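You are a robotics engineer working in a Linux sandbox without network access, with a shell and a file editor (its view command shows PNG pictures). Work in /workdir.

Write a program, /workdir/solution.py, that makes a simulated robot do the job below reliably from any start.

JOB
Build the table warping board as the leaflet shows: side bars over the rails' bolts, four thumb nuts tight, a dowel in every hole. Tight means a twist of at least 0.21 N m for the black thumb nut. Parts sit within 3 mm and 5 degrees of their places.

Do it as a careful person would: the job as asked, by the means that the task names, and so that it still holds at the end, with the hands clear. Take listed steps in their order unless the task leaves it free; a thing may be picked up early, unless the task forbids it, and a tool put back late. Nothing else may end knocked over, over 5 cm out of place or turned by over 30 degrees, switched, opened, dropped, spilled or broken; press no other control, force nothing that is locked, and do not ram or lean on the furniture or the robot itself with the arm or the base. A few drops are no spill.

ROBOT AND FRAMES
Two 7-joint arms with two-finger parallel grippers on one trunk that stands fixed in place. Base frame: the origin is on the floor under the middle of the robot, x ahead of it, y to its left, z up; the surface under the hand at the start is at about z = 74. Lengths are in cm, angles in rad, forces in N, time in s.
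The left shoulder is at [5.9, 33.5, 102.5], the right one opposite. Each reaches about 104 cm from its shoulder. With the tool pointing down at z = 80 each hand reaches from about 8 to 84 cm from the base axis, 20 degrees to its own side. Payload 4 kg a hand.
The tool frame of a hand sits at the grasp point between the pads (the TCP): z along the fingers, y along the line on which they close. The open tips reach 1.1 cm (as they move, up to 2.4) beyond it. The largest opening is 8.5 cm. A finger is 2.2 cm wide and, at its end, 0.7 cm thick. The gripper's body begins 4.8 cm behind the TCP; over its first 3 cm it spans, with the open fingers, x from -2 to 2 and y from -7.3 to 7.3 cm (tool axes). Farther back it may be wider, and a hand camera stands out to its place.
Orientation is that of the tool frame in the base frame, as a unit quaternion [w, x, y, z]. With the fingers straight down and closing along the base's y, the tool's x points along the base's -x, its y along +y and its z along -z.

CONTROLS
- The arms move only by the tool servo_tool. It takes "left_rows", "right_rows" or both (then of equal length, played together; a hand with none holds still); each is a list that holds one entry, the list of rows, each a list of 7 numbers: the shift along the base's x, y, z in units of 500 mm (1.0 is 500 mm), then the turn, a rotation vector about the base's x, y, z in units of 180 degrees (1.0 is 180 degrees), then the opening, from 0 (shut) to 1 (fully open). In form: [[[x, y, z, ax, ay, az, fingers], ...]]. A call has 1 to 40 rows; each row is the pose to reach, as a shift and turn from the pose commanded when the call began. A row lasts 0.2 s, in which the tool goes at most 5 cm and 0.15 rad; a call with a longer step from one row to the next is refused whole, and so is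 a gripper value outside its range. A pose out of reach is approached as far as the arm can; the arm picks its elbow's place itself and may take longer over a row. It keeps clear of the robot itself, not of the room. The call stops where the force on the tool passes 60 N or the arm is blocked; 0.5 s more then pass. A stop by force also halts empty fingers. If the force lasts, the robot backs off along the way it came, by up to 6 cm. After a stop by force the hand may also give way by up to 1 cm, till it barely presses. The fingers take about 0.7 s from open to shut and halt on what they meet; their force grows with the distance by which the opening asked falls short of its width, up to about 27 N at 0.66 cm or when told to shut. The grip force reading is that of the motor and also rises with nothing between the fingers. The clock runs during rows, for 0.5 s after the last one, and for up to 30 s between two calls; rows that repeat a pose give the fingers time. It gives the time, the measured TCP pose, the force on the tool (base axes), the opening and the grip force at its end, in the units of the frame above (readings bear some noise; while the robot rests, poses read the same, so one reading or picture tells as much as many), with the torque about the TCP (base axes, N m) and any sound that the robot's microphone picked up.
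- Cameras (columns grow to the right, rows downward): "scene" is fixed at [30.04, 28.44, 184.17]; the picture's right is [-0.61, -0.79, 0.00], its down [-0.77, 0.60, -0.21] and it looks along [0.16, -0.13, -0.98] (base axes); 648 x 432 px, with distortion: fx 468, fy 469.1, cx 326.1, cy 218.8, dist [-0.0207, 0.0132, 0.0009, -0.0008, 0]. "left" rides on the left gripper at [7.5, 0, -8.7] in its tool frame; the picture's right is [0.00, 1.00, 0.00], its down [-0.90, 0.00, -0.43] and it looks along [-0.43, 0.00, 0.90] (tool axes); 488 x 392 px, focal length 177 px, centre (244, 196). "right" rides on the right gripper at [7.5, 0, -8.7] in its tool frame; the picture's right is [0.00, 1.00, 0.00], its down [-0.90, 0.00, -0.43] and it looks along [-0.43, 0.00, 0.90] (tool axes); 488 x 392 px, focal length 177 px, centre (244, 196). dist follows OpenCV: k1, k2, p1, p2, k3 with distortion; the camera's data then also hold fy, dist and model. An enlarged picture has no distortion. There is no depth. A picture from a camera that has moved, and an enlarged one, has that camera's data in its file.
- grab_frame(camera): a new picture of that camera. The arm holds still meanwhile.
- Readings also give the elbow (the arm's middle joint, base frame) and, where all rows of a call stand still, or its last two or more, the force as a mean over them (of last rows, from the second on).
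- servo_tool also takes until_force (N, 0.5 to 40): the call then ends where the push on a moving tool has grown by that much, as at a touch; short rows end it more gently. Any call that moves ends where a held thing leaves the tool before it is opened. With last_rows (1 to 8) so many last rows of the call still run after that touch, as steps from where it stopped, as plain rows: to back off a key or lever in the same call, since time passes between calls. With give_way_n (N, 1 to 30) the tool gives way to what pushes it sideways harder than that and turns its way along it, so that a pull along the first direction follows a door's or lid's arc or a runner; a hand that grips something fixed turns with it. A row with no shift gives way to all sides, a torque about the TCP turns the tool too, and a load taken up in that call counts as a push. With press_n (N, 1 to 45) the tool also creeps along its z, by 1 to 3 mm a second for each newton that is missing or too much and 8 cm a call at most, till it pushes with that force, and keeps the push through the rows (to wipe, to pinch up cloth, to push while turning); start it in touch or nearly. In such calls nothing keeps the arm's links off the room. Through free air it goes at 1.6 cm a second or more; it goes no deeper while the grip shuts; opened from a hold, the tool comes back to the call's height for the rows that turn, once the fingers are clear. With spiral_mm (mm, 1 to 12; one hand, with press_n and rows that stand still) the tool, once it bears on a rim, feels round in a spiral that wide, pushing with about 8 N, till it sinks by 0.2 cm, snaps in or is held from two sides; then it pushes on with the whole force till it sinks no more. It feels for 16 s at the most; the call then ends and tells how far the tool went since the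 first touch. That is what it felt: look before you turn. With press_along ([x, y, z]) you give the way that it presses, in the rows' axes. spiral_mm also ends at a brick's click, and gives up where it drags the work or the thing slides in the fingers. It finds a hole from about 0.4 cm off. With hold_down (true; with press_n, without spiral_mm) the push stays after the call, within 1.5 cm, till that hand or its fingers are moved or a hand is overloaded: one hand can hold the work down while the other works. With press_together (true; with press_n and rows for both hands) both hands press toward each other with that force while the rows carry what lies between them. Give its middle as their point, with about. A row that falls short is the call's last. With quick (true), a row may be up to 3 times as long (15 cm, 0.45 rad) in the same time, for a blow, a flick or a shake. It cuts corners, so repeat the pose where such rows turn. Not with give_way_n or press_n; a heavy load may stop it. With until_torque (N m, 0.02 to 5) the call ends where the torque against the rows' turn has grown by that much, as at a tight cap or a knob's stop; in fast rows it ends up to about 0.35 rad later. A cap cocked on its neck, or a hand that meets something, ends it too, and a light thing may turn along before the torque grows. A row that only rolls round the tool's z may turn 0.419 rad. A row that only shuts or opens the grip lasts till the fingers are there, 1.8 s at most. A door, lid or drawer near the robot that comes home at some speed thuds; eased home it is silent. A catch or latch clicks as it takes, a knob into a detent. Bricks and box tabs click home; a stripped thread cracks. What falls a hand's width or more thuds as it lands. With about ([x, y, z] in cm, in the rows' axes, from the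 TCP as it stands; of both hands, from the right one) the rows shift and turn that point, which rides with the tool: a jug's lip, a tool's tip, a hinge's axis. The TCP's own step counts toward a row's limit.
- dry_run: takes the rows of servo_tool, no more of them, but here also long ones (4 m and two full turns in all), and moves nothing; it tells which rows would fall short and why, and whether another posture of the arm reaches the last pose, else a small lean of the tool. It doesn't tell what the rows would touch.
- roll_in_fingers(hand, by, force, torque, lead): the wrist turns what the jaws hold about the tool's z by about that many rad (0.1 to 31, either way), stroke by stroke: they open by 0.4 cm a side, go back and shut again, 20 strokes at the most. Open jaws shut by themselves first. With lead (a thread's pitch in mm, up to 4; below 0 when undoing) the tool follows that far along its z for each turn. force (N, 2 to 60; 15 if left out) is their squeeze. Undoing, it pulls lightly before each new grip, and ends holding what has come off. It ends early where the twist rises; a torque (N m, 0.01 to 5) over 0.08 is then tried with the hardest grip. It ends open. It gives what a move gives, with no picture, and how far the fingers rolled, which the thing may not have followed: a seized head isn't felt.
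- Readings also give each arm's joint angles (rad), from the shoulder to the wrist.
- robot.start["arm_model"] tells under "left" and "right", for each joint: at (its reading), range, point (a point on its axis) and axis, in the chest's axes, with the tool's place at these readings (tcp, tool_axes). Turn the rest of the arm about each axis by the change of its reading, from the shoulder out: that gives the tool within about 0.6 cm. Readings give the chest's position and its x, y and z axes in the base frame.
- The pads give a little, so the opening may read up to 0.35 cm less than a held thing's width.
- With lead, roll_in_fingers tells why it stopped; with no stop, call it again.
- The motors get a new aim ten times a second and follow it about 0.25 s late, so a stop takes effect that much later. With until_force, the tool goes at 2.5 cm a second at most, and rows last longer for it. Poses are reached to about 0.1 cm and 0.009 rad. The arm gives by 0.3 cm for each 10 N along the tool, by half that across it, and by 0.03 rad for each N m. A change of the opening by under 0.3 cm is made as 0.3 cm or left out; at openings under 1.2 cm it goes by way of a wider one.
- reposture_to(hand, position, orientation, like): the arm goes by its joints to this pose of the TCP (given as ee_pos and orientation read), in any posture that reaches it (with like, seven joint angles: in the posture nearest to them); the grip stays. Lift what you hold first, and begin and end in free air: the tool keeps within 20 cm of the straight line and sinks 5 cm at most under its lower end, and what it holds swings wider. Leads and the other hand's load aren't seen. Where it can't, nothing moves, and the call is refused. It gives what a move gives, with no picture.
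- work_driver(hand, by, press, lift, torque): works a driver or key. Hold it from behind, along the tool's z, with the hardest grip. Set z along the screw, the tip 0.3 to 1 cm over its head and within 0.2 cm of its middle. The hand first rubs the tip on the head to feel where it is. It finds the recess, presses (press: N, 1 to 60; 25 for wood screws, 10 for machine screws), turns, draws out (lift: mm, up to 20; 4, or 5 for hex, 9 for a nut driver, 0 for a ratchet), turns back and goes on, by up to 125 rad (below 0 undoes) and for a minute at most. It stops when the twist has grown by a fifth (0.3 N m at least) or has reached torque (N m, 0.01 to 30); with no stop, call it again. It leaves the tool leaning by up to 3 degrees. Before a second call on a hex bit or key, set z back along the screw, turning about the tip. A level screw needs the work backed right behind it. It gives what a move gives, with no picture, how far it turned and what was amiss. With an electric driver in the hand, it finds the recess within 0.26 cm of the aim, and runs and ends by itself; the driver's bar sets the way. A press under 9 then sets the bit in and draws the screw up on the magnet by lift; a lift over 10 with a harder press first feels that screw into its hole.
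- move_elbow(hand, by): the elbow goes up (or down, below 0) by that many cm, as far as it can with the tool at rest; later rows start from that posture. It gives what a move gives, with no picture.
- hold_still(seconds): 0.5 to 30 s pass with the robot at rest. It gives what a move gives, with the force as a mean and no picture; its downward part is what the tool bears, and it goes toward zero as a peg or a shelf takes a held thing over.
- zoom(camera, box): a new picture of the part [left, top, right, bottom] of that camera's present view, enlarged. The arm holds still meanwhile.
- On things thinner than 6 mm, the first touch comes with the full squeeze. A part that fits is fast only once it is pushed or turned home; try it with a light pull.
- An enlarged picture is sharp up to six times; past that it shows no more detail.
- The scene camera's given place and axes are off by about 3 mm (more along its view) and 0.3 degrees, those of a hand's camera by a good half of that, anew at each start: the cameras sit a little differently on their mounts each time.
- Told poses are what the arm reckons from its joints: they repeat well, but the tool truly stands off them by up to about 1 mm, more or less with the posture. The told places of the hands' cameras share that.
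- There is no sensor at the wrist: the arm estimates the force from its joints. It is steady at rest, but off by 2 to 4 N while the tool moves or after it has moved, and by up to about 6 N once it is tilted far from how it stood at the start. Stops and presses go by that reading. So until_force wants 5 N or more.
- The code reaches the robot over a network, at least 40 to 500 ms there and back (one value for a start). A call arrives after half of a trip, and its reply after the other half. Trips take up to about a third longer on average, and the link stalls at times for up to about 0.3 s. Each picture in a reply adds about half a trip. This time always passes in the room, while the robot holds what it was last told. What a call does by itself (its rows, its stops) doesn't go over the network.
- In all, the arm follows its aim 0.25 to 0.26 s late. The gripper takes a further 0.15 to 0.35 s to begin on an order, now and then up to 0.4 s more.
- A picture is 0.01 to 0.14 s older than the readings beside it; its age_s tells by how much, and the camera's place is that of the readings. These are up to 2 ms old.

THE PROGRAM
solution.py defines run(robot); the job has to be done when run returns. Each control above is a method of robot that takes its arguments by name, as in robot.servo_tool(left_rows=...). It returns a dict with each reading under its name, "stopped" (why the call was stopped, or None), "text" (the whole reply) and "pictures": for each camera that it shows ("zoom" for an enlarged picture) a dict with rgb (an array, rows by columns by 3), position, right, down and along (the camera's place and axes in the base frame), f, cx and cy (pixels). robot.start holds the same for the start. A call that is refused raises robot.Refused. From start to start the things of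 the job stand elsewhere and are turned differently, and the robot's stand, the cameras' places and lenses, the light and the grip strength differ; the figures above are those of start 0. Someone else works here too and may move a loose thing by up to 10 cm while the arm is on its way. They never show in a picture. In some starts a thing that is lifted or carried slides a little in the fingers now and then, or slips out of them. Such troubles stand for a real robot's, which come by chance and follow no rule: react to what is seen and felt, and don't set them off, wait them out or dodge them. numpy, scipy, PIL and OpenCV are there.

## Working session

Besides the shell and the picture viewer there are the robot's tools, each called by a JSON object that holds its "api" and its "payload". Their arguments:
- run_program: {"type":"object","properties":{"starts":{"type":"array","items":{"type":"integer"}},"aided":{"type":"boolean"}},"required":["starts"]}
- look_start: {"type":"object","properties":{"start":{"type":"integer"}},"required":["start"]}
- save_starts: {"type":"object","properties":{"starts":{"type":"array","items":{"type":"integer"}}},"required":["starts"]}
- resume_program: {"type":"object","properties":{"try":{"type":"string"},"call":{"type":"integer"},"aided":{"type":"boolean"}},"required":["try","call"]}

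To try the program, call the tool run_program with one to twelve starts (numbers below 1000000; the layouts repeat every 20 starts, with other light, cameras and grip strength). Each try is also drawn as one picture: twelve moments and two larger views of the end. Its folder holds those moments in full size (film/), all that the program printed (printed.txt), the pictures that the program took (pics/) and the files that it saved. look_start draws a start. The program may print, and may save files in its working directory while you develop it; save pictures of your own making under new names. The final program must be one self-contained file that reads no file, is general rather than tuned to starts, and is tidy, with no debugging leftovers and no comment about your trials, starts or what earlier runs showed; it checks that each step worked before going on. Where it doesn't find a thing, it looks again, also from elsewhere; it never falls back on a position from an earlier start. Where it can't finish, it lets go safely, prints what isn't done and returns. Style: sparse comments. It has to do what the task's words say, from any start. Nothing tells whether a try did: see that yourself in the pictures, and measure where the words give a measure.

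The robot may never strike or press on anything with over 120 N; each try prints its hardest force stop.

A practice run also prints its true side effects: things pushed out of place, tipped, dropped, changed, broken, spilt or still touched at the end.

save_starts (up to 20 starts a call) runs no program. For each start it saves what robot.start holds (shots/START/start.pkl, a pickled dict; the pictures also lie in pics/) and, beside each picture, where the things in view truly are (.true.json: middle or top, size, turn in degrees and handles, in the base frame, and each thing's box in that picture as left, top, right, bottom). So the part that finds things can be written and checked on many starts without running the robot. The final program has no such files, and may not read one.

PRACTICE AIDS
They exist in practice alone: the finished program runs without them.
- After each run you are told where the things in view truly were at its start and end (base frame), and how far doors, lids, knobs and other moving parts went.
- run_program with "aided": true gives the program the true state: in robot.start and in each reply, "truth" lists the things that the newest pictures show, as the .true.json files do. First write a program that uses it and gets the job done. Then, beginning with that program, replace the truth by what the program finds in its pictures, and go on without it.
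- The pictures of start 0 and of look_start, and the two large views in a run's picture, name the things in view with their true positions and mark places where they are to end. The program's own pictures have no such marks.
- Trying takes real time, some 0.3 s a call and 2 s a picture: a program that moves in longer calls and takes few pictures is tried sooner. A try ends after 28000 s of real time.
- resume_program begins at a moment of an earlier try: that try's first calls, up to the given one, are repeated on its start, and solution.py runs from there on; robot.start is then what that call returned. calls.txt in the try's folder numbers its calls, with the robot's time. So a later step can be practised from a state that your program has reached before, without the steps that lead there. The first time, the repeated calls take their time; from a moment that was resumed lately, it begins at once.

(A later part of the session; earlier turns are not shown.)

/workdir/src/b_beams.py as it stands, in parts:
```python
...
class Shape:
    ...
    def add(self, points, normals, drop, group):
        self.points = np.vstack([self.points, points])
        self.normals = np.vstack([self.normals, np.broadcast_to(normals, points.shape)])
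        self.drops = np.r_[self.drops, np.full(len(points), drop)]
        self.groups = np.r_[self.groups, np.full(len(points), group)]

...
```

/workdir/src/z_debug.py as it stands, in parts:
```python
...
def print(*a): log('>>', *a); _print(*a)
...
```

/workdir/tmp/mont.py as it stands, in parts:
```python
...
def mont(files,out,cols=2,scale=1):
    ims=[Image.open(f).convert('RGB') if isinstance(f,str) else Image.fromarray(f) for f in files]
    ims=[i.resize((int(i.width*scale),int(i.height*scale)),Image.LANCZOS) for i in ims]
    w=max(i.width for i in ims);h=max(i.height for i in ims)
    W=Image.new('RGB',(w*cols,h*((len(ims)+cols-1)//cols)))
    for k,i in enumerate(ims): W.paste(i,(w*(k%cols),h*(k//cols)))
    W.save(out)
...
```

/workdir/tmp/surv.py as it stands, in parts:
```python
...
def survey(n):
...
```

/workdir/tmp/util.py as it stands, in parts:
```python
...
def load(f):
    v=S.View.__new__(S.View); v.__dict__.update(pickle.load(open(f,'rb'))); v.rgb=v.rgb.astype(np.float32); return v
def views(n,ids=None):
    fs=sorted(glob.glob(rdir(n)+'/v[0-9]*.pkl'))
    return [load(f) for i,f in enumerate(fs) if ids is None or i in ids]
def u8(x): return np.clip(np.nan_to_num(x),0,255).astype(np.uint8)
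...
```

```bash
cd /workdir && cat src/d_nuts.py src/e_dowels.py src/f_plan.py src/z_debug.py
```

```text
NUT_RADIUS, NUT_HEIGHT, NUT_BORE = 1.365, 1.5, 0.34


def table_colour(view):
    """Greenness and redness of the table in this picture."""
    green, red = (feature(blurred(view.rgb, 1.5)[::3, ::3]) for feature in (greenness, redness))
    table = (green > 0.22) & (red < 0.03)
    return (np.median(green[table]), np.median(red[table])) if table.mean() > 0.02 else (0.4, -0.18)


def spot_nuts(view, z):
    """Grey discs that differ from their ground on all sides, likeliest first."""
    step = 0.2
    grid = view.patch(z, step)
    rgb = view.sample(grid, blurred(view.rgb, max(view.f / 400, 0.5)))
    seen = np.isfinite(rgb[..., 0]) & view.in_front(grid)
    colours = tint(np.nan_to_num(rgb)).astype(np.float32)
    disc = ring_mean(colours, 0.5 / step, 1.1 / step)
    uneven = np.sqrt(np.maximum(ring_mean(colours ** 2, 0.5 / step, 1.1 / step) - disc ** 2, 0).sum(-1))
    outside = shifted_round(blurred(colours, 0.8), 2.0 / step, 16) - disc
    change = np.hypot(outside[..., 1], outside[..., 2]) + np.clip(outside[..., 0], -1, 1) / 2
    change = np.minimum(change, 2.5) * shifted_round(seen, 2.0 / step, 16)
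    grey = (np.abs(disc[..., 2]) < 0.9) & (np.abs(disc[..., 1] - 0.2) < 1.6) & (disc[..., 0] < np.log(170) / 0.25)
    score = (np.sort(change, 0)[2:9].mean(0) - 0.7 * uneven) * grey * (ring_mean(seen, 0, 1.3 / step) > 0.99)
    cells = peaks(blurred(score, 1.0), 0.5, 13)
    return grid[cells], score[cells]


def nut_edges(view, pose, reach):
    """The rim and the bore of a nut's top face near a pose: their radii and pixels."""
    around = circle(48)
    pixel = np.linalg.norm(view.origin - pose.pos) / view.f
    colours = tint(blurred(view.rgb, 1.2))
    face = np.median(np.nan_to_num(view.sample(pose(around[:, None] * [[0.6], [0.75], [0.9]]), colours)), (0, 1))
    foreign = np.tanh(np.sum((colours - face) ** 2, -1))
    radii = np.r_[np.full(48, NUT_RADIUS), np.full(24, NUT_BORE)]
    outward = np.where(radii > 1, 1, -1)
    around = np.vstack([around, around[::2]])
    offsets = np.linspace(-1, 1, 41) * (reach + 2 * pixel)
    spans = np.clip(radii[:, None] + outward[:, None] * offsets, 0, None)
    profiles = view.sample(pose(around[:, None] * spans[..., None]), foreign)
    found, good = steepest(profiles, offsets, 1.5 * pixel)
    good &= profiles[:, -12:].mean(1) - profiles[:, :8].mean(1) > 0.2
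    return radii[good], view.project(pose(around * (radii + outward * found)[:, None]))[good]


def fit_nut(views, pose, freedom, reaches=(0.4, 0.2, 0.1)):
    """Refines the pose of a nut's top face; also gives the least shares of its rim and bore that a view shows."""
    start, change = pose, np.zeros(6)
    for reach in reaches:
        seen = [(view, *nut_edges(view, pose, reach)) for view in views]

        def errors(values):
            trial, misses = start.nudged(values), []
            for view, radii, pixels in seen:
                eye, rays = trial.inverse()(view.origin), view.rays(pixels) @ trial.axes
                misses.append(np.linalg.norm(eye[:2] - rays[:, :2] * eye[2] / rays[:, 2:], axis=1) - radii)
            return misses

        change = least_squares(lambda v: np.r_[soften(np.concatenate(errors(v)) / (0.3 * reach)), v / freedom],
                               change, max_nfev=25).x
        pose = start.nudged(change)
    fitting = [radii[np.abs(error) < 0.08] for (_, radii, _), error in zip(seen, errors(change))]
    return pose, min(np.sum(radii > 1) for radii in fitting) / 48, min(np.sum(radii < 1) for radii in fitting) / 24


DOWEL_LENGTH, DOWEL_RADIUS, HOLE_DEPTH, RACK_FOOT = 11.0, 0.6, 1.8, 0.8
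DOWEL_SKIN = np.vstack([radius * circle(36) + height * UP
                        for radius, height in ((0.46, 0), (0.6, 0.3), (0.6, 10.7), (0.46, 11))])


def spot_dowels(views, centre, half):
    """Tops of standing dowels at the height of the centre: pale spots on which the views agree."""
    step = 0.12
    grid = plane_grid(centre, half, step)
    scores = []
    for view in views:
        rgb = view.sample(grid)
        seen = ring_mean(np.isfinite(rgb[..., 0]) & view.in_front(grid), 0, 1.1 / step) > 0.99
        rgb = np.nan_to_num(rgb)
        light, disc = blurred(paleness(rgb), 1.0), ring_mean(rgb, 0, 0.4 / step)
        birch = (redness(disc) > -0.1) & (redness(disc) < 0.33) & (disc[..., 0] > 1.02 * disc[..., 2])
        rise = paleness(disc) - np.sort(shifted_round(light, 0.95 / step, 16), 0)[8:11].mean(0)
        scores.append(np.where(seen, rise * birch, np.inf))
    score = np.where(np.isfinite(scores).sum(0) >= 2, np.min(scores, 0), 0)
    cells = peaks(blurred(score, 1.5), 0.07, 29)
    return grid[cells], score[cells]


def dowel_outline(view, pose):
    """Points on the outline of a dowel, in its own frame, and their outward directions in the picture."""
    pixels = view.project(pose(DOWEL_SKIN))
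    hull = cv2.convexHull(pixels.astype(np.float32), returnPoints=False).ravel()
    points, normals = [], []
    for a, b in zip(hull, np.roll(hull, -1)):
        count = int(np.linalg.norm(DOWEL_SKIN[b] - DOWEL_SKIN[a]) / 0.4) + 1
        points += [DOWEL_SKIN[a] + (k + 0.5) / count * (DOWEL_SKIN[b] - DOWEL_SKIN[a]) for k in range(count)]
        side = pixels[b] - pixels[a]
        normals += [np.array([side[1], -side[0]]) / (np.linalg.norm(side) + 1e-9)] * count
    return np.array(points), np.array(normals)


def colour_steps(colours, pixels, normals, offsets):
    """How sharply the colour changes along the normals."""
    lines = (pixels[:, None] + offsets[:, None] * normals[:, None] - 0.5).astype(np.float32)
    profiles = cv2.remap(colours, lines[..., 0], lines[..., 1], cv2.INTER_LINEAR, borderMode=cv2.BORDER_REPLICATE)
    return np.linalg.norm(slopes(profiles, offsets, 1.3), axis=-1) / (offsets[1] - offsets[0])


def outline_match(view, colours, pose, reach):
    """How clearly the picture has edges along a dowel's sides, lower end and upper end (each up to 1)."""
    points, normals = dowel_outline(view, pose)
    steps = colour_steps(colours, view.project(pose(points)), normals, np.arange(-reach - 3.0, reach + 3.5))
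    edges = np.minimum(steps[:, 3:-3].max(1) / 0.3, 1)
    lower, upper = points[:, 2] < 0.31, points[:, 2] > 10.69
    return np.array([edges[part].mean() if part.any() else 0.0 for part in (~lower & ~upper, lower, upper)])


def fit_dowel(views, pose, freedom, reaches=(0.25, 0.12, 0.07)):
    """Refines a dowel's pose (origin at its lower end); freedom holds for its upper end."""
    upper = Pose.flat((DOWEL_LENGTH - 1.5) * UP, 0)
    start, change = pose * upper, np.zeros(6)
    colours = [tint(blurred(view.rgb, 0.8)) for view in views]
    for reach in reaches:
        seen = []
        for view, image in zip(views, colours):
            points, normals = dowel_outline(view, pose)
            pixels = view.project(pose(points))
            scale = view.f / np.linalg.norm(view.origin - pose(DOWEL_LENGTH / 2 * UP))
            offsets = np.linspace(-1, 1, 41) * (reach * scale + 1.5)
            steps = colour_steps(image, pixels, normals, offsets)
            found, good = summit(steps, offsets)
            good &= steps.max(1) > 0.08
            seen.append((view, points[good], normals[good], (pixels + found[:, None] * normals)[good], scale))

        def errors(values):
            trial = start.nudged(values) * upper.inverse()
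            return np.concatenate([np.sum((view.project(trial(points)) - pixels) * normals, 1) / scale
                                   for view, points, normals, pixels, scale in seen])

        change = least_squares(lambda v: np.r_[soften(errors(v) / (0.3 * reach)), v / freedom], change,
                               x_scale=[1, 1, 1, 0.1, 0.1, 0.1], max_nfev=25).x
        pose = start.nudged(change) * upper.inverse()
    return pose


# Places in the frame of the head rail; the bolts are listed in the order in which they get their nuts.
FOOT_PLACE = Pose.flat([0, -24, 0], 0)
BAR_PLACES = {"right": Pose.flat([16, -12, 0], PI / 2), "left": Pose.flat([-16, -12, 0], PI / 2)}
BOLTS = (("head", "right"), ("foot", "right"), ("head", "left"), ("foot", "left"))
BOARD = 0.6


def bolt_place(rail, bar):
    return np.array([16.0 if bar == "right" else -16.0, 0.0 if rail == "head" else -24.0, THICK])


class Ground:
    """Where the table has been seen bare."""
    STEP = 0.25

    def __init__(self, z):
        self.grid = plane_grid([50, 10, z], (45, 75), self.STEP)
        self.bare = np.zeros(self.grid.shape[:2], bool)

    def add(self, view):
        green, red = table_colour(view)
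        rgb = view.sample(self.grid, blurred(view.rgb, 0.8))
        near = np.linalg.norm(self.grid - view.origin, axis=-1) < 70
        table = near & (greenness(rgb) > 0.55 * green) & (redness(rgb) < min(red + 0.17, 0.06))
        self.bare |= ndimage.binary_opening(table, iterations=2)

    def room(self, lifted, blocked):
        """Distance from each cell to what is not bare (below zero inside), once the lifted beams are away."""
        bare = self.bare.copy()
        for shape, pose in lifted:
            local = np.abs(pose.inverse()(self.grid))
            bare |= (local[..., 0] < shape.length / 2 + 1.0) & (local[..., 1] < 3.6)
        specks, count = ndimage.label(~bare)
        bare |= np.isin(specks, np.flatnonzero(np.bincount(specks.ravel(), minlength=count) < 30))
        for point in blocked:
            bare &= apart(self.grid, point) > NUT_RADIUS
        return self.STEP * (ndimage.distance_transform_edt(bare) - ndimage.distance_transform_edt(~bare))

    def at(self, image, points):
        cells = np.round((points[..., :2] - self.grid[0, 0, :2]) / self.STEP).astype(int)
        return image[np.clip(cells[..., 0], 0, image.shape[0] - 1), np.clip(cells[..., 1], 0, image.shape[1] - 1)]


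def choose_site(ground, room, head, dowels, arms):
    """The pose of the head rail that leaves most room around the board and has all bolts within reach."""
    lines = (([-18, 0], [18, 0], 4.0), ([-16, -24], [16, -24], 3.0), ([16, -24], [16, 0], 2.8),
             ([-16, -24], [-16, 0], 2.7), ([-17.5, -25.5], [17.5, -25.5], 1.2), ([17.5, -25.5], [17.5, 1.5], 1.2),
             ([-17.5, -25.5], [-17.5, 1.5], 1.2), ([16, -14], [16, -10], 4.2))
    lines = (([-16, 0], [16, 0], 4.0),) + lines[1:]
    spots = np.vstack([np.linspace([*a, 0], [*b, 0], 17) for a, b, _ in lines])
    needs = np.repeat([need for _, _, need in lines], 17)
    bolts = np.array([bolt_place(*bolt) for bolt in BOLTS])
    handles = np.array([[0, 0, 0], FOOT_PLACE.pos] + [place.pos for place in BAR_PLACES.values()])

    def spare(places, yaw):
        def world(points):
            return places[:, None] + points @ about_z(yaw).T

        margins = [(ground.at(room, world(spots)) - needs).min(1),
                   np.max([arm.reach_margin(world(bolts) + 2.7 * UP) for arm in arms], 0).min(1),
                   arms[0].reach_margin(world(handles) + 3 * UP).min(1)]
        if len(dowels):
            margins.append(apart(world(np.vstack([bolts, handles]))[:, :, None], dowels).min((1, 2)) - 7.8)
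        return np.min(margins, 0)

    if spare(head.pos[None], head.yaw)[0] > 0.6 and abs(wrap(head.yaw + PI / 2)) < 0.4 and head.tilt < 0.015:
        return Pose.flat(head.pos, head.yaw), 0.6
    places = plane_grid([55, 15, ground.grid[0, 0, 2]], (15, 22), 0.5).reshape(-1, 3)
    options = []
    for yaw in np.linspace(-0.3, 0.3, 21) - PI / 2:
        margin = spare(places, yaw)
        worth = np.minimum(margin, 1.5) - 0.02 * apart(places, head.pos) - abs(yaw + PI / 2)
        options.append((worth.max(), Pose.flat(places[worth.argmax()], yaw), margin[worth.argmax()]))
    return max(options, key=lambda option: option[0])[1:]


def hand_skin(opening):
    """Points on the fingers, knuckles, body and camera, from the middle of the fingertips."""
    jaw = opening / 2
    boxes = [(-1.1, 1.1, jaw, jaw + 0.7, 0, 0), (-1.1, 1.1, jaw, jaw + 1.35, 0.65, 2.8),
             (-1.4, 1.4, jaw, jaw + 3.2, 3.9, 4.7), (-2, 2, 0, jaw + 4, 5.5, 6.4), (-2, 2, 0, 7.0, 7.2, 11),
             (-5.5, -3, 0, 1.7, 10.3, 14), (6.3, 9.9, 0, 1.6, 10.4, 13), (-3.8, 3.8, 0, 3.8, 11.9, 18)]
    points = []
    for x0, x1, y0, y1, low, high in boxes:
        spans = [np.linspace(a, b, int((b - a) / step) + 2) for a, b, step in ((x0, x1, 1), (y0, y1, 1), (low, high, 2))]
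        points += [(x, side * y, -h) for x, y, h in itertools.product(*spans) for side in (-1, 1)
                   if x in (x0, x1) or y in (y0, y1) or h == low]
    return np.unique(points, axis=0)


def clearance(skin, tips, angles, obstacles):
    """Level gap between the hand and upright cylinders (x, y, radius, top) as it comes straight down."""
    points = tips + skin @ tool_axes(angles).T
    obstacles = obstacles[apart(obstacles, tips) < 20]
    points = points[points[:, 2] < obstacles[:, 3].max(initial=0) + 0.4]
    gaps = apart(points[:, None], obstacles) - obstacles[:, 2]
    return np.where(points[:, None, 2] < obstacles[:, 3] + 0.4, gaps, np.inf).min(initial=5.0)


def cylinders(tops, radius):
    tops = np.reshape(tops, (-1, 3))
    return np.c_[tops[:, :2], np.full(len(tops), radius), tops[:, 2]]


# ---- debug only
import pickle as _pk, time as _tm
np.set_printoptions(suppress=True, precision=2, linewidth=200)
_n = [0]
_log = open('log.txt', 'w', buffering=1)
_print = print
def log(*a): _print(*a, file=_log)
def print(*a): log('>>', *a); _print(*a)
_calls = [0]
def dump(view, name=''):
    d = dict(view.__dict__); d['rgb'] = d['rgb'].astype(np.uint8)
    _pk.dump(d, open(f'v{_n[0]:03d}{name}.pkl', 'wb')); _n[0] += 1
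_read = Arm.read
def _rd(self, reply):
    _read(self, reply)
    extra = [l for l in reply['text'].split('\n') if not l.startswith(('left_', 'right_', 'chest', 'clock', 'left joints', 'right joints'))]
    log(f"  [{reply['clock']:.0f}] {self.side[0]}", self.pos, np.degrees(self.angles).round(1), 'F', self.force, 'M', reply[self.side+'_moment'], 'w', self.width, 'j7', self.joints[6], reply['stopped'] or '', *extra)
Arm.read = _rd
_look = Arm.look
def _lk(self, *a, **k):
    v = _look(self, *a, **k); log('  view', _n[0]); dump(v); return v
Arm.look = _lk
```

```bash
cd /workdir && cat tmp/util.py tmp/surv.py; echo ------; cat tmp/t3.py; echo ------; cat tmp/t4.py; echo -----; cat tmp/t5.py; echo -----; cat tmp/t6.py; ls tmp runs
```

```text
import pickle,glob,sys,numpy as np,cv2
sys.path.insert(0,'/workdir/tmp')
from mont import mont
import importlib.util,types
S=types.ModuleType('S')
exec(''.join(open(f).read() for f in sorted(glob.glob('/workdir/src/[a-y]_*.py'))),S.__dict__)
S.log=print
np.set_printoptions(suppress=True,precision=3,linewidth=180)
def rdir(n): return glob.glob(f'/workdir/runs/{n:03d}_*')[0]
def load(f):
    v=S.View.__new__(S.View); v.__dict__.update(pickle.load(open(f,'rb'))); v.rgb=v.rgb.astype(np.float32); return v
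def views(n,ids=None):
    fs=sorted(glob.glob(rdir(n)+'/v[0-9]*.pkl'))
    return [load(f) for i,f in enumerate(fs) if ids is None or i in ids]
def u8(x): return np.clip(np.nan_to_num(x),0,255).astype(np.uint8)
if __name__=='__main__':
    n=int(sys.argv[1]); ids=[int(a) for a in sys.argv[3:]]
    ims=[]
    for i in ids:
        im=u8(load(glob.glob(rdir(n)+f'/v{i:03d}*.pkl')[0]).rgb); cv2.putText(im,str(i),(5,15),0,0.5,(255,255,0)); ims.append(im)
    mont(ims,'/workdir/tmp/m.png',int(sys.argv[2]))
from util import *
import json,re
def survey(n):
    d=[x for x in glob.glob(f'/workdir/runs/00[678]_start{n}')]
    if not d: return None
    vs=[load(f) for f in sorted(glob.glob(d[0]+'/v*.pkl'))][:6]
    s=pickle.load(open(f'/workdir/shots/{n}/start.pkl','rb'))
    st=[S.View(s['pictures'][h],s[h+'_ee_pos'],np.zeros(6)) for h in('left','right')]
    T={}
    for c in ['scene','left','right']:
        for t in json.load(open(f'/workdir/shots/{n}/pics/000_{c}.true.json'))['things']: T[(t['name'],tuple(t['centre']))]=t
    return vs,st,list(T.values())
LAY=[n for n in range(20) if n not in(12,13)]
------


def truth(robot,name):
    return [t for t in robot.start['truth'] if t['name']==name]
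def tpose(t):
    return Pose.flat([*t['centre'][:2],t['foot_top_z'][0]],np.radians(t['yaw']+(90 if t['name']=='side bar' else 0)))
def measure(arm,shape,pose,dist=16):
    yaw=arm.yaw_near(pose.pos,pose.yaw+PI/2,PI)
    arm.follow([aim_camera(arm,pose([0,0,THICK]),dist,yaw)])
    v=arm.look()
    p,s=best_near(v,shape,pose,0.6,0.15)
    p,inl=fit_edges([v],shape,p)
    log('meas',shape.name,p.pos.round(3).tolist(),np.degrees(p.yaw),s,inl.mean())
    return p
def pick(arm,shape,pose):
    yaw=arm.yaw_near(pose.pos,pose.yaw,PI)
    g=pose([0,0,0.35+tip_depth(4)])
    arm.move(g+5*UP,yaw,opening=5.6)
    arm.settle(arm.pose(g,yaw),speed=8)
    arm.grip(0)
    held=arm.hand.inverse()*pose
    arm.move(g+4*UP,speed=8)
    v=arm.look()
    p,inl=fit_edges([v],shape,arm.hand*held,np.array([.3,.3,.2,.03,.03,.03]))
    h2=arm.hand.inverse()*p
    log('held',held.pos,h2.pos,Rotation.from_matrix(held.axes.T@h2.axes).as_rotvec()*1000,inl.mean())
    return h2
def hand_for(arm,pose,held):
    h=pose*held.inverse()
    return np.r_[h.pos,tool_angles(h.axes,arm.easy_yaw(h.pos))]
def put(arm,shape,pose,held,hover=1.0):
    t=hand_for(arm,pose,held)
    up=t.copy(); up[2]=90
    arm.follow([arm.pose(at_height(arm.pos,90)),up])
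    t[2]+=hover
    arm.settle(t,turn_tolerance=0.002)
    arm.look()
    arm.move(arm.aim[:3]-(hover+0.3)*UP,speed=1.2,until_force=6)
    log('down',(arm.hand*held).pos-pose.pos)
    arm.look()
    arm.grip(5.6)
    arm.move(arm.aim[:3]+6*UP)
def run(robot):
    L=Arm(robot,'left')
    H,F=tpose(truth(robot,'head rail')[0]),tpose(truth(robot,'foot rail')[0])
    B=[tpose(t) for t in truth(robot,'side bar')]
    b=calibrate(L,B[0]); print(L.mount,b.pos)
    H=measure(L,HEAD,H)
    held=pick(L,HEAD,H)
    T=Pose.flat([56,14,74],-PI/2)
    put(L,HEAD,T,held)
    H=measure(L,HEAD,T)
    L.move(at_height(L.pos,92))
    F=measure(L,FOOT,F)
    held=pick(L,FOOT,F)
    T=H*Pose.flat([0,-24,0],0)
    put(L,FOOT,T,held)
    F=measure(L,FOOT,T)
    e=H.inverse()*F; print('foot',e.pos,e.yaw)
    for b,u in zip(B,(16,-16)):
        L.move(at_height(L.pos,92))
        b=measure(L,BAR,b)
        held=pick(L,BAR,b)
        p,q=H([u,0,0]),F([u,0,0])
        T=Pose.flat((p+q)/2,np.arctan2(*(p-q)[1::-1]))
        print('span',np.linalg.norm(p-q))
        put(L,BAR,T,held,2.8)
        b=measure(L,BAR,T); print(b.pos-T.pos,b.yaw-T.yaw)
------


def run(robot):
    L=Arm(robot,'left'); R=Arm(robot,'right')
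    R.mount=np.array([0.15577, -0.07117, 0.06473, 0.00112, 0.00212, 0.0003])
    nut=Pose.flat([40.703,-15.163,76.1],0)
    b=Pose.flat([43.99,-2.04,74.02],0)
    bolt=b([-12,0,BOLT_TOP])
    yaw=PI
    R.follow([aim_camera(R,bolt,14,yaw)])
    R.follow([aim_camera(R,bolt,5,yaw)],opening=4.4); R.look(bolt,6)
    R.move(at_height(R.pos,90))
    yaw=1.5*PI
    g=nut.pos+(tip_depth(2.7)-1.1)*UP
    R.move(at_height(g,90),yaw)
    R.move(g+4*UP,yaw); R.look(nut.pos,5)
    R.settle(R.pose(g),speed=6)
    R.look(nut.pos,5)
    R.grip(0); R.move(g+4*UP)
    v=R.look(R.hand([0,0,1.3]),5)
    p,a,c=fit_nut([v],Pose.flat(R.hand([0,0,1.3]),0),np.array([.3,.1,.2,.02,.02,.01]))
    print(R.width,R.hand.inverse()(p.pos),a,c)
    t=bolt+(1.25+1.5+0.6)*UP
    R.move(t+3*UP,PI); R.settle(R.pose(t))
    R.look(R.hand([0,0,1.3]),5)
    R.move(t-2*UP,speed=1,until_force=5)
    print('touch',R.pos-bolt,R.force)
    R.look(R.hand([0,0,1.3]),5)
    r=robot.roll_in_fingers(hand='right',by=12,force=15,torque=0.25,lead=1.0); R.read(r); R.adopt(); print(r['text'][-900:]); print(list(r))
    R.look(R.hand([0,0,1.3]),5)
-----


def frame_now(arm):
    H=Pose.flat([56,13.8,74],-PI/2)
    P=[(HEAD,H),(FOOT,H*Pose.flat([0,-24,0],0)),(BAR,H*Pose.flat([16,-12,0],PI/2)),(BAR,H*Pose.flat([-16,-12,0],PI/2))]
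    arm.move(at_height(arm.pos,92))
    arm.move([44,14,100],PI,-0.3,opening=8.5)
    v=arm.look([44,14,76],1.25); out=[]
    for s,p in P:
        use=(np.abs(s.points[:,2]-THICK)<0.1)&(s.groups!=-3)
        p,_=best_near(v,s,p,0.6,0.15)
        p,i=fit_edges([v],s,p,use=use); out.append(p)
    print('frame',out[0].pos,np.degrees(out[0].yaw).round(2),[((out[0].inverse()*p).pos[:2],round(np.degrees((out[0].inverse()*p).yaw),2)) for p in out[1:]])
def run(robot):
    L=Arm(robot,'left'); R=Arm(robot,'right')
    R.mount=np.array([0.15577, -0.07117, 0.06473, 0.00112, 0.00212, 0.0003])
    p0=R.pos.copy()
    frame_now(R)
    R.move(at_height(p0,85),PI+0.6,opening=4.2); R.settle(R.pose(p0))
    r=robot.roll_in_fingers(hand='right',by=3,force=15,torque=0.45,lead=1.0); R.read(r); R.adopt()
    print(R.pos,r['text'].split('chest axes')[1][54:],r['clock'])
    frame_now(R)
    R.move([32,4,90],1.5*PI,opening=6); R.move([32,4,76.8])
    L.move([56,20,90],1.5*PI,opening=6); L.move([56,20,76.8]); L.grip(0); R.grip(0)
    out=[]
    for k in range(5):
        R.move(R.aim[:3]+[0,0.2,0],rest=2); out.append((R.pos[1],R.force[1]))
    print(np.array(out).T)
    R.grip(6); L.grip(6); L.move([56,20,92]); L.move([40,50,102],PI)
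    frame_now(R)
-----


def run(robot):
    R=Arm(robot,'right')
    R.mount=np.array([0.15577, -0.07117, 0.06473, 0.00112, 0.00212, 0.0003])
    R.move([36,4,90],PI,opening=3)
    out=[]
    for y in (4.5,3.2,2,4.5,3.2,2,4.5):
        R.move([36,4,90],y); out.append(R.pos-[36,4,90])
    print(np.array(out).T)
    out=[]
    for k in range(3):
        r=robot.roll_in_fingers(hand='right',by=2,force=15,torque=0.3,lead=1.0); R.read(r); R.adopt(); out.append(np.r_[R.pos-[36,4,90],R.angles[0]])
    print(np.array(out).T)
    b=Pose.flat([43.5,-2.15,74],np.radians(-1))
    for d,k,pitch in (([49.5,-10.8,85.8],1,0),([49.5,-15.3,85.8],2,-0.5)):
        d=np.array(d)
        R.move(at_height(R.pos,98)); yaw=R.easy_yaw(b.pos)
        R.follow([aim_camera(R,b([0,0,THICK]),18,yaw,pitch)],opening=2.8)
        v=R.look(b([0,0,THICK]),2); b,_=best_near(v,BAR,b,0.45,0.15); b,_=fit_edges([v],BAR,b)
        hole=b(BAR.holes[k]); print('hole',hole)
        R.follow([aim_camera(R,d,8,PI,pitch)]); R.look(d,2); R.look(d,6)
        ang=np.array([PI,pitch,0]); z=tool_axes(ang)[:,2]
        g=d-1.5*UP-z*0.9
        R.follow([np.r_[g+4*UP,ang]]); R.settle(np.r_[g,ang],speed=8); R.look(d,3)
        R.grip(0); f=[]
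        for h in (0.3,0.8,1.5,3,13):
            R.move(g+h*UP,speed=8); f.append(R.force[2])
        print('pull',R.width,f)
        R.look(R.pos-6*UP,3)
        ang[0]=yaw; z=tool_axes(ang)[:,2]
        t=hole+(11-1.5)*UP-z*0.9
        R.follow([np.r_[t+12*UP,ang]]); R.follow([np.r_[t+3*UP,ang]]); R.look(hole+1.5*UP,5)
        R.settle(np.r_[t+0.5*UP,ang]); R.look(hole+1.5*UP,5)
        for F in (6,15,25):
            R.move(t-3*UP,speed=1.5,until_force=F); print(F,R.pos-t,R.force)
        R.look(hole+1.5*UP,5)
        R.grip(2.8); R.move(R.aim[:3]+5*UP); R.look(hole+7*UP,3)
runs:
002_start1
003_start13
004_start13
005_start13
006_start0
007_start1
007_start10
007_start2
007_start3
007_start4
007_start5
007_start6
007_start7
007_start8
007_start9
008_start11
008_start14
008_start15
008_start16
008_start17
008_start18
008_start19
009_start0
010_start0
011_start0
012_start0
013_start0
014_start0
015_start0
016_start0
017_start0
018_start0

tmp:
a1.py
a2.py
a3.py
a4.py
a5.py
a6.py
a7.py
a8.py
ba.py
ba2.py
cams.py
l.png
leaf.png
m.png
m2.png
mont.py
r.png
rect.py
sheet.py
sheet0.png
sheet12.png
sheet18.png
sheet6.png
surv.py
t1.py
t2.py
t3.py
t4.py
t5.py
t6.py
util.py
```

View /workdir/start0/pics/000_scene.png

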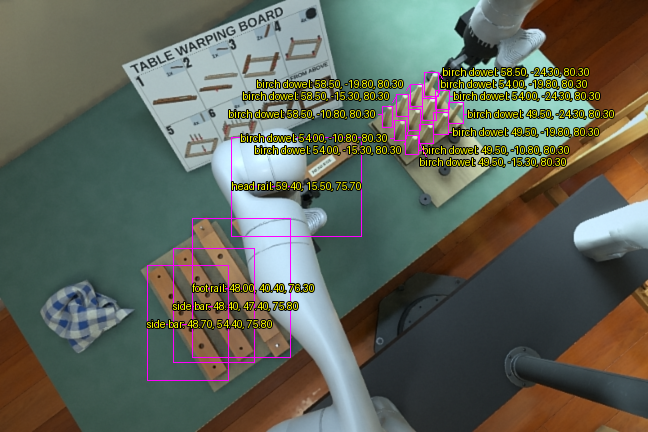

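```bash
cd /workdir && cat tmp/mont.py && cat > tmp/a9.py <<'E'
from surv import *
ims=[]
for n in (0,5,7,17):
    vs,st,T=survey(n)
    for v in (vs[0],vs[4],vs[1]):
        im=u8(v.rgb); cv2.putText(im,str(n),(5,15),0,0.5,(255,255,0)); ims.append(im)
mont(ims,'/workdir/tmp/m.png',3)
E
cd tmp && python3 a9.py; cat a8.py; sed -n 1,30p ../runs/018_start0/printed.txt; python3 - <<'E'
import json
d=json.load(open('/workdir/shots/0/pics/000_scene.true.json'))
print(d.keys()); 
for t in d['things'][:20]: print(t)
E
```

```text
import sys
from PIL import Image
def mont(files,out,cols=2,scale=1):
    ims=[Image.open(f).convert('RGB') if isinstance(f,str) else Image.fromarray(f) for f in files]
    ims=[i.resize((int(i.width*scale),int(i.height*scale)),Image.LANCZOS) for i in ims]
    w=max(i.width for i in ims);h=max(i.height for i in ims)
    W=Image.new('RGB',(w*cols,h*((len(ims)+cols-1)//cols)))
    for k,i in enumerate(ims): W.paste(i,(w*(k%cols),h*(k//cols)))
    W.save(out)
if __name__=='__main__':
    mont(sys.argv[4:],sys.argv[1],int(sys.argv[2]),float(sys.argv[3]))
from surv import *
import time
class A(S.Arm):
    def __init__(s,y): s.shoulder=np.array([5.9,y,102.5])
arms=[A(33.5),A(-33.5)]
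ims=[]
for n in LAY:
    vs,st,T=survey(n); t0=time.time()
    g=S.Ground(74)
    for v in vs+st: g.add(v)
    h=[t for t in T if t['name']=='head rail'][0]; H=S.Pose.flat([*h['centre'][:2],74],np.radians(h['yaw']))
    D=np.array([t['centre'] for t in T if t['name']=='birch dowel'])
    P,sc=S.spot_nuts(vs[2],75.8)
    room=g.room([(S.HEAD,H)],P[sc>1])
    site,m=S.choose_site(g,room,H,D,arms)
    print(n,H.pos[:2],h['yaw'],'->',site.pos[:2],np.degrees(site.yaw).round(),round(m,2),round(time.time()-t0,1))
    im=np.dstack([u8(np.clip(room,0,4)*50+(room>0)*55)]*3).copy()
    c=(site([[-18,2,0],[18,2,0],[18,-26,0],[-18,-26,0]])[:,:2]-g.grid[0,0,:2])/.25
    cv2.polylines(im,[c[:,::-1].astype(np.int32)],True,(255,0,0),1)
    ims.append(np.ascontiguousarray(im[::-1,::-1][60:330,70:470]))
mont(ims,'m.png',5)
[[-0.03 -0.04 -0.01  0.03  0.   -0.01  0.04]
 [-0.01 -0.07  0.01  0.   -0.03  0.05  0.02]
 [ 0.04 -0.07 -0.02  0.05  0.02  0.02  0.02]]
[[0.03 0.03 0.03]
 [0.03 0.03 0.03]
 [0.01 0.01 0.01]
 [4.5  4.5  4.5 ]]
hole [41.24 -2.01 76.41]
pull 1.2 [np.float64(-2.7), np.float64(-2.1), np.float64(-2.8), np.float64(-1.3), np.float64(-1.1)]
6 [ 0.05  0.02 -1.82] [2.2 1.3 2.2]
15 [ 0.12  0.08 -1.87] [ 2.   2.2 -0.1]
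25 [ 0.14  0.14 -1.93] [ 0.8  0.6 18.6]
hole [45.62 -2.05 76.47]
pull 1.2 [np.float64(-1.0), np.float64(0.1), np.float64(-1.7), np.float64(-1.2), np.float64(-1.0)]
6 [ 0.02 -0.07 -1.92] [ 1.9 -0.2  1. ]
15 [ 0.03 -0.02 -1.92] [ 1.7 -0.5  0.3]
25 [ 0.07 -0.01 -1.96] [ 0.8 -1.5 19. ]
dict_keys(['time_s', 'things'])
{'name': 'head rail', 'centre': [59.4, 15.5, 75.7], 'size': [36.0, 4.0, 3.4], 'yaw': -90.0, 'tilt': 0, 'foot_top_z': [74.0, 77.4], 'box': [231, 137, 361, 236]}
{'name': 'foot rail', 'centre': [48.0, 40.4, 76.3], 'size': [36.0, 4.0, 3.4], 'yaw': -3.0, 'tilt': 0, 'foot_top_z': [74.6, 78.0], 'box': [192, 218, 290, 357]}
{'name': 'side bar', 'centre': [48.4, 47.4, 75.8], 'size': [4.0, 28.0, 2.4], 'yaw': -93.0, 'tilt': 0, 'foot_top_z': [74.6, 77.0], 'box': [173, 248, 254, 362]}
{'name': 'side bar', 'centre': [48.7, 54.4, 75.8], 'size': [4.0, 28.0, 2.4], 'yaw': -93.0, 'tilt': 0, 'foot_top_z': [74.6, 77.0], 'box': [147, 265, 228, 380]}
{'name': 'birch dowel', 'centre': [49.5, -10.8, 80.3], 'size': [1.2, 1.2, 11.0], 'yaw': -90.0, 'tilt': 0, 'foot_top_z': [74.8, 85.8], 'box': [405, 135, 418, 154]}
{'name': 'birch dowel', 'centre': [49.5, -15.3, 80.3], 'size': [1.2, 1.2, 11.0], 'yaw': -90.0, 'tilt': 0, 'foot_top_z': [74.8, 85.8], 'box': [419, 124, 433, 143]}
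{'name': 'birch dowel', 'centre': [49.5, -19.8, 80.3], 'size': [1.2, 1.2, 11.0], 'yaw': -90.0, 'tilt': 0, 'foot_top_z': [74.8, 85.8], 'box': [433, 112, 448, 134]}
{'name': 'birch dowel', 'centre': [49.5, -24.3, 80.3], 'size': [1.2, 1.2, 11.0], 'yaw': -90.0, 'tilt': 0, 'foot_top_z': [74.8, 85.8], 'box': [448, 102, 463, 123]}
{'name': 'birch dowel', 'centre': [54.0, -10.8, 80.3], 'size': [1.2, 1.2, 11.0], 'yaw': -90.0, 'tilt': 0, 'foot_top_z': [74.8, 85.8], 'box': [394, 120, 405, 140]}
{'name': 'birch dowel', 'centre': [54.0, -15.3, 80.3], 'size': [1.2, 1.2, 11.0], 'yaw': -90.0, 'tilt': 0, 'foot_top_z': [74.8, 85.8], 'box': [408, 109, 420, 130]}
{'name': 'birch dowel', 'centre': [54.0, -19.8, 80.3], 'size': [1.2, 1.2, 11.0], 'yaw': -90.0, 'tilt': 0, 'foot_top_z': [74.8, 85.8], 'box': [422, 98, 436, 120]}
{'name': 'birch dowel', 'centre': [54.0, -24.3, 80.3], 'size': [1.2, 1.2, 11.0], 'yaw': -90.0, 'tilt': 0, 'foot_top_z': [74.8, 85.8], 'box': [435, 90, 449, 109]}
{'name': 'birch dowel', 'centre': [58.5, -10.8, 80.3], 'size': [1.2, 1.2, 11.0], 'yaw': -90.0, 'tilt': 0, 'foot_top_z': [74.8, 85.8], 'box': [382, 106, 392, 127]}
{'name': 'birch dowel', 'centre': [58.5, -15.3, 80.3], 'size': [1.2, 1.2, 11.0], 'yaw': -90.0, 'tilt': 0, 'foot_top_z': [74.8, 85.8], 'box': [396, 94, 408, 116]}
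{'name': 'birch dowel', 'centre': [58.5, -19.8, 80.3], 'size': [1.2, 1.2, 11.0], 'yaw': -90.0, 'tilt': 0, 'foot_top_z': [74.8, 85.8], 'box': [410, 84, 422, 106]}
{'name': 'birch dowel', 'centre': [58.5, -24.3, 80.3], 'size': [1.2, 1.2, 11.0], 'yaw': -90.0, 'tilt': 0, 'foot_top_z': [74.8, 85.8], 'box': [424, 72, 438, 96]}
```

View /workdir/tmp/m.png

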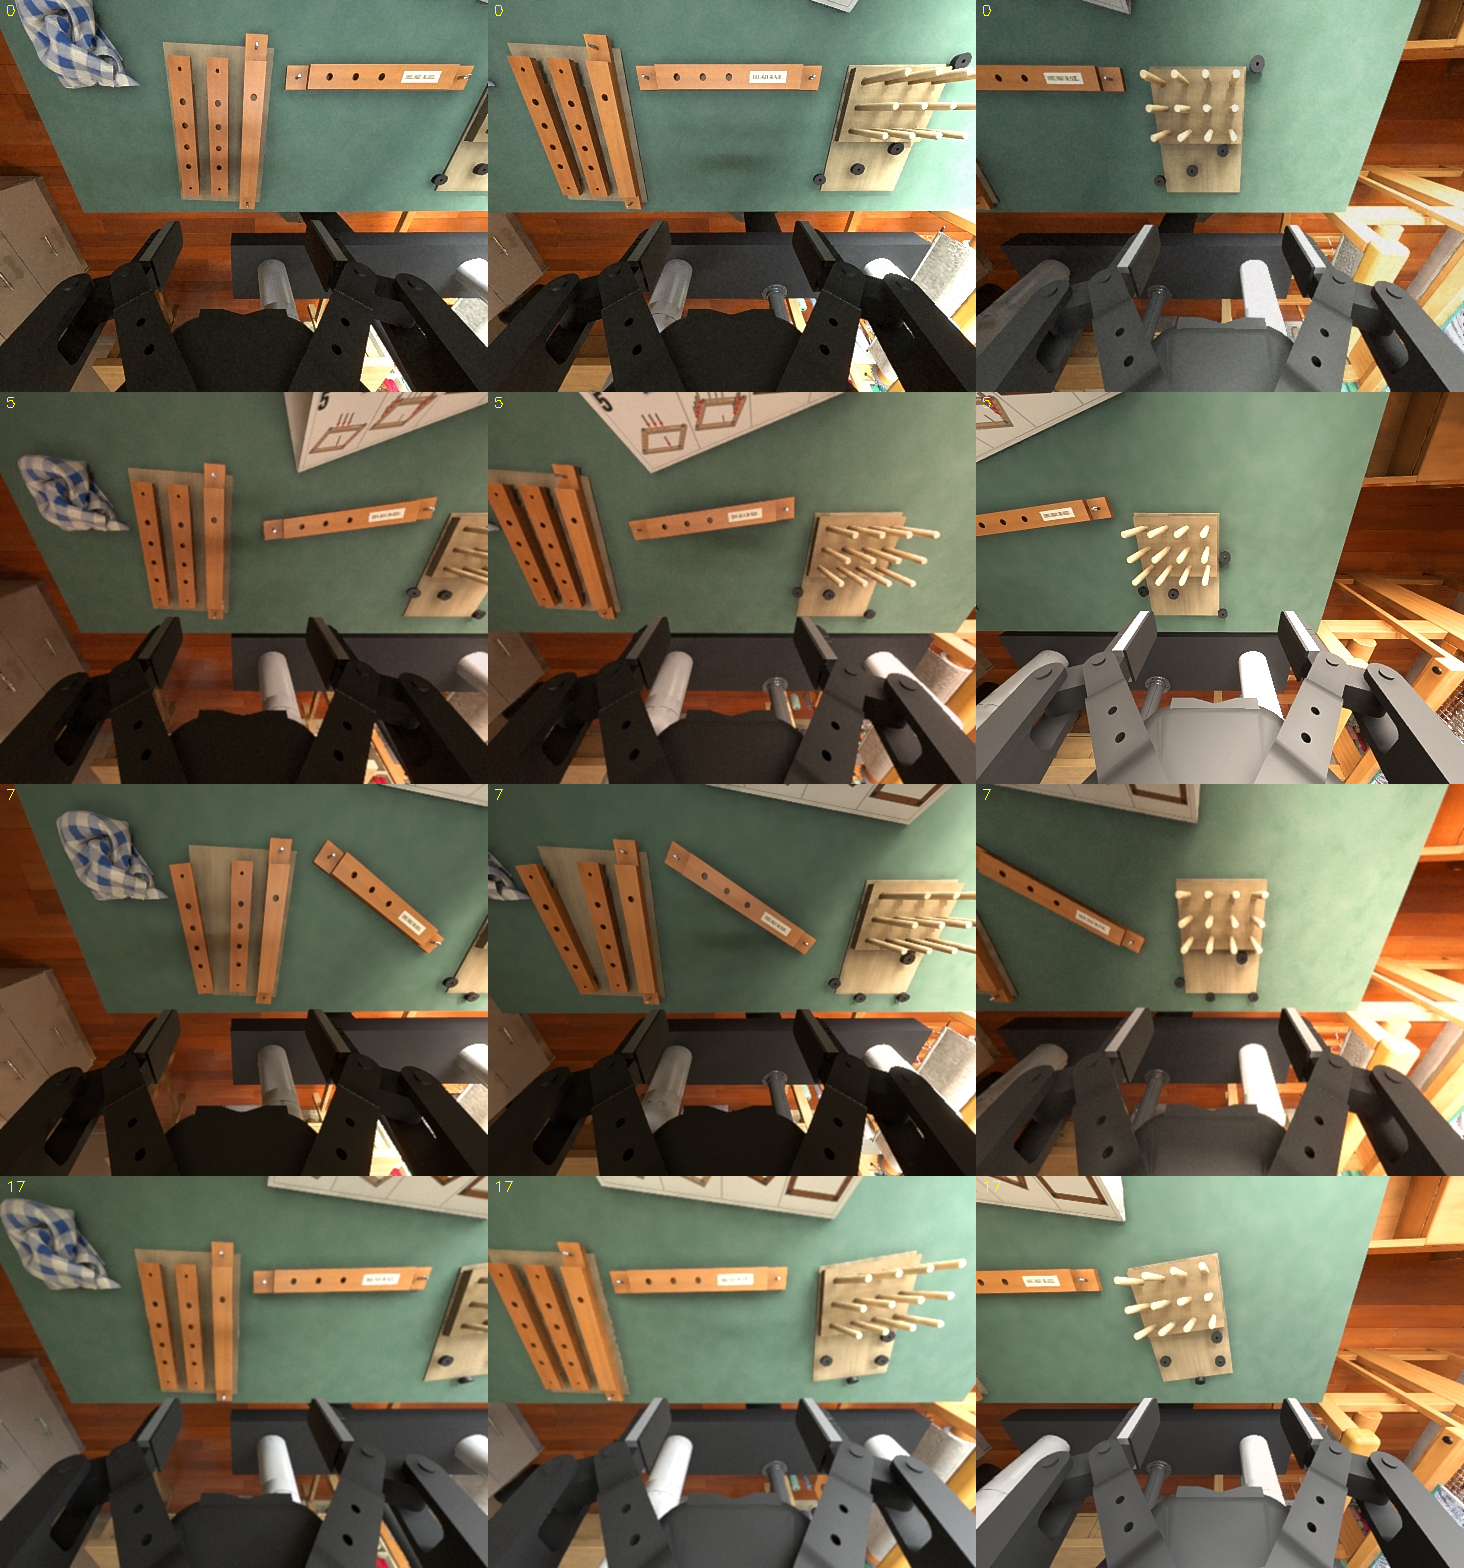

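```bash
cd /workdir && ls runs/011_start0 runs/018_start0 runs/012_start0 | head -60; python3 - <<'E'
import sys; sys.path.insert(0,'tmp')
from util import *
ims=[u8(v.rgb) for v in views(11)[:6]]+[u8(v.rgb) for v in views(18)[1:7]]
mont(ims,'tmp/m.png',4,0.8)
import json,glob
zs=set()
for n in range(20):
    for t in json.load(open(f'shots/{n}/pics/000_scene.true.json'))['things']:
        zs.add((t['name'],t['foot_top_z'][0],t['tilt']))
print(sorted(zs))
E
grep -n "r \[" runs/01[2-5]_start0/log.txt | cut -c1-260 | head -30
```

```text
runs/011_start0:
calls.txt
film
film.png
log.txt
pics
printed.txt
solution.py

runs/012_start0:
calls.txt
film
film.png
log.txt
pics
printed.txt
solution.py
v000.pkl
v001.pkl
v002.pkl
v003.pkl
v004.pkl
v005.pkl
v006.pkl
v007.pkl
v008.pkl
v009.pkl
v010.pkl

runs/018_start0:
calls.txt
film
film.png
log.txt
pics
printed.txt
solution.py
v000.pkl
v001.pkl
v002.pkl
v003.pkl
v004.pkl
v005.pkl
v006.pkl
v007.pkl
v008.pkl
v009.pkl
v010.pkl
v011.pkl
v012.pkl
v013.pkl
v014.pkl
v015.pkl
v016.pkl
v017.pkl
[('birch dowel', 74.8, 0), ('foot rail', 74.6, 0), ('head rail', 74.0, 0), ('side bar', 74.6, 0)]
runs/012_start0/log.txt:2:  [167] r [ 50.5  -20.05 103.37] [360.   0.   0.] F [ 0.7 -0.3 -0.6] M [0.1, 0.13, -0.03] w 8.52 j7 2.524  taken
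runs/012_start0/log.txt:4:  [176] r [ 44.56 -10.84 103.97] [195.7   0.2   0.1] F [ 0.5 -1.3  0.9] M [0.23, 0.09, 0.04] w 8.52 j7 -0.328 
runs/012_start0/log.txt:5:  [177] r [ 44.03  -9.96 104.03] [179.8   0.    0. ] F [ 1.3 -1.8 -0.3] M [0.46, 0.18, -0.01] w 8.52 j7 -0.609 
runs/012_start0/log.txt:6:  [179] r [ 42.84  -3.07 100.38] [219.6  -0.1   0.2] F [ 1.1 -0.8 -0.3] M [0.13, 0.17, 0.01] w 8.52 j7 -0.127 
runs/012_start0/log.txt:8:  [182] r [46.62 -0.01 90.15] [219.6 -20.1   0. ] F [ 2.3 -0.9 -0.1] M [0.14, 0.32, -0.14] w 8.52 j7 -0.117 
runs/012_start0/log.txt:10:  [185] r [39.28 -6.01 89.01] [219.6  19.8  -0.1] F [ 1.2  0.3 -0.8] M [0.12, 0.19, 0.14] w 8.52 j7 -0.632 
runs/012_start0/log.txt:12:  [189] r [44.89 -3.23 89.39] [305.3   0.3  -0.3] F [ 1.3 -1.6  0.2] M [0.25, 0.19, -0.05] w 8.52 j7 0.873 
runs/012_start0/log.txt:14:  [192] r [39.14 -2.74 91.68] [259.4  -0.2  17.3] F [ 1.1  0.2 -1.2] M [0.16, 0.03, 0.05] w 8.52 j7 -0.227 
runs/012_start0/log.txt:16:  [197] r [42.56 -6.82 91.66] [179.2  -0.  -17.1] F [ 0.   0.3 -1.3] M [0.15, 0.03, -0.12] w 8.52 j7 -0.728 
runs/012_start0/log.txt:18:  [200] r [43.02 -1.   89.44] [133.3   0.1   0.2] F [ 0.9 -0.8  1.5] M [0.19, 0.14, -0.01] w 8.52 j7 -1.728 
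runs/012_start0/log.txt:22:  [202] r [ 38.46 -15.    91.43] [179.8   0.1  -0. ] F [1.5 0.6 0.1] M [0.08, 0.33, -0.11] w 8.52 j7 -0.805 
runs/012_start0/log.txt:24:  [206] r [ 39.99 -16.49  91.44] [269.8   0.1   0.1] F [ 1.   0.5 -0.5] M [-0.07, 0.24, -0.12] w 8.52 j7 0.531 
runs/012_start0/log.txt:27:  [210] r [36.52 -7.23 91.26] [190.7   0.2  -0.2] F [ 1.2 -1.8  0.8] M [0.34, 0.2, -0.03] w 8.52 j7 -0.846 
runs/012_start0/log.txt:29:  [213] r [38.31 -8.48 91.26] [281.1   0.2  -0.1] F [ 1.5  1.4 -0.7] M [-0.09, 0.28, -0.05] w 8.52 j7 0.51 
runs/013_start0/log.txt:2:  [213] r [38.32 -8.47 91.27] [281.1   0.2  -0.1] F [ 1.5  1.4 -0.7] M [-0.09, 0.28, -0.05] w 8.52 j7 0.51 
runs/013_start0/log.txt:3:  [218] r [30.47 -2.07 91.42] [179.7  -0.2   0.1] F [ 2.3 -1.   0. ] M [0.2, 0.4, 0.04] w 8.52 j7 -1.206 
runs/013_start0/log.txt:4:  [219] r [30.43 -1.99 82.42] [179.8  -0.2   0.1] F [ 0.4 -1.   0.9] M [0.17, 0.03, 0.04] w 4.39 j7 -1.314 
runs/013_start0/log.txt:6:  [221] r [30.46 -1.99 90.09] [179.7  -0.1   0. ] F [ 0.9 -0.8 -0.2] M [0.15, 0.18, -0.04] w 4.39 j7 -1.225 
runs/013_start0/log.txt:7:  [224] r [ 40.68 -15.12  89.99] [270.2  -0.2   0.1] F [ 0.4 -0.2  0.1] M [0.11, 0.1, -0.04] w 4.39 j7 0.489 
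runs/013_start0/log.txt:8:  [226] r [ 40.69 -15.15  81.34] [269.8  -0.2   0. ] F [-0.2 -0.6  0.9] M [0.32, -0.05, -0.02] w 4.39 j7 0.328 
runs/013_start0/log.txt:10:  [228] r [ 40.68 -15.14  77.35] [269.8  -0.1   0.1] F [ 1.5 -0.5  0.5] M [0.14, 0.31, 0.03] w 4.39 j7 0.251 
runs/013_start0/log.txt:11:  [229] r [ 40.7  -15.15  77.38] [269.8  -0.1   0.1] F [ 1.6 -0.5  0.5] M [0.12, 0.33, 0.02] w 4.39 j7 0.251 
runs/013_start0/log.txt:13:  [231] r [ 40.69 -15.15  77.37] [269.8  -0.1   0.1] F [ 1.6 -0.4  0.2] M [0.11, 0.32, 0.02] w 2.71 j7 0.251 
runs/013_start0/log.txt:14:  [233] r [ 40.67 -15.18  81.39] [269.8  -0.1   0.1] F [ 0.6  0.3 -1.8] M [0.08, 0.09, -0.04] w 2.71 j7 0.337 
runs/013_start0/log.txt:18:  [236] r [31.97 -2.08 83.85] [180.1  -0.    0.1] F [ 1.  -1.7 -1.3] M [0.41, 0.04, -0.05] w 2.71 j7 -1.232 
runs/013_start0/log.txt:19:  [237] r [32.01 -2.03 80.77] [180.3   0.    0. ] F [ 1.2 -1.  -0.3] M [0.28, 0.14, 0.02] w 2.71 j7 -1.264 
runs/013_start0/log.txt:21:  [240] r [31.99 -2.04 79.78] [180.3  -0.1   0.1] F [1.4 0.3 0.1] M [-0.07, 0.21, 0.03] w 2.71 j7 -1.276 stopped in row 7 (right hand): the force on the tool changed by as much as was asked; the commanded pose now lies on the row's l
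runs/013_start0/log.txt:24:  [289] r [31.9  -2.18 79.6 ] [32.6 -0.3  0.3] F [ 1.6 -0.8  0.6] M [0.27, 0.29, -0.12] w 4.13 j7 -2.735  fingers rolled: 12.008 strokes: 5
runs/014_start0/log.txt:2:  [289] r [31.89 -2.15 79.59] [32.6 -0.3  0.3] F [ 1.6 -0.8  0.6] M [0.27, 0.29, -0.12] w 4.13 j7 -2.735  fingers rolled: 12.008 strokes: 5
runs/014_start0/log.txt:6:  [351] r [31.88 -2.17 79.53] [12.6 -0.1 -0.5] F [ 1.9 -0.8 -0.4] M [0.02, 0.33, -0.04] w 4.13 j7 -3.018  fingers rolled: 12.915 strokes: 5
```

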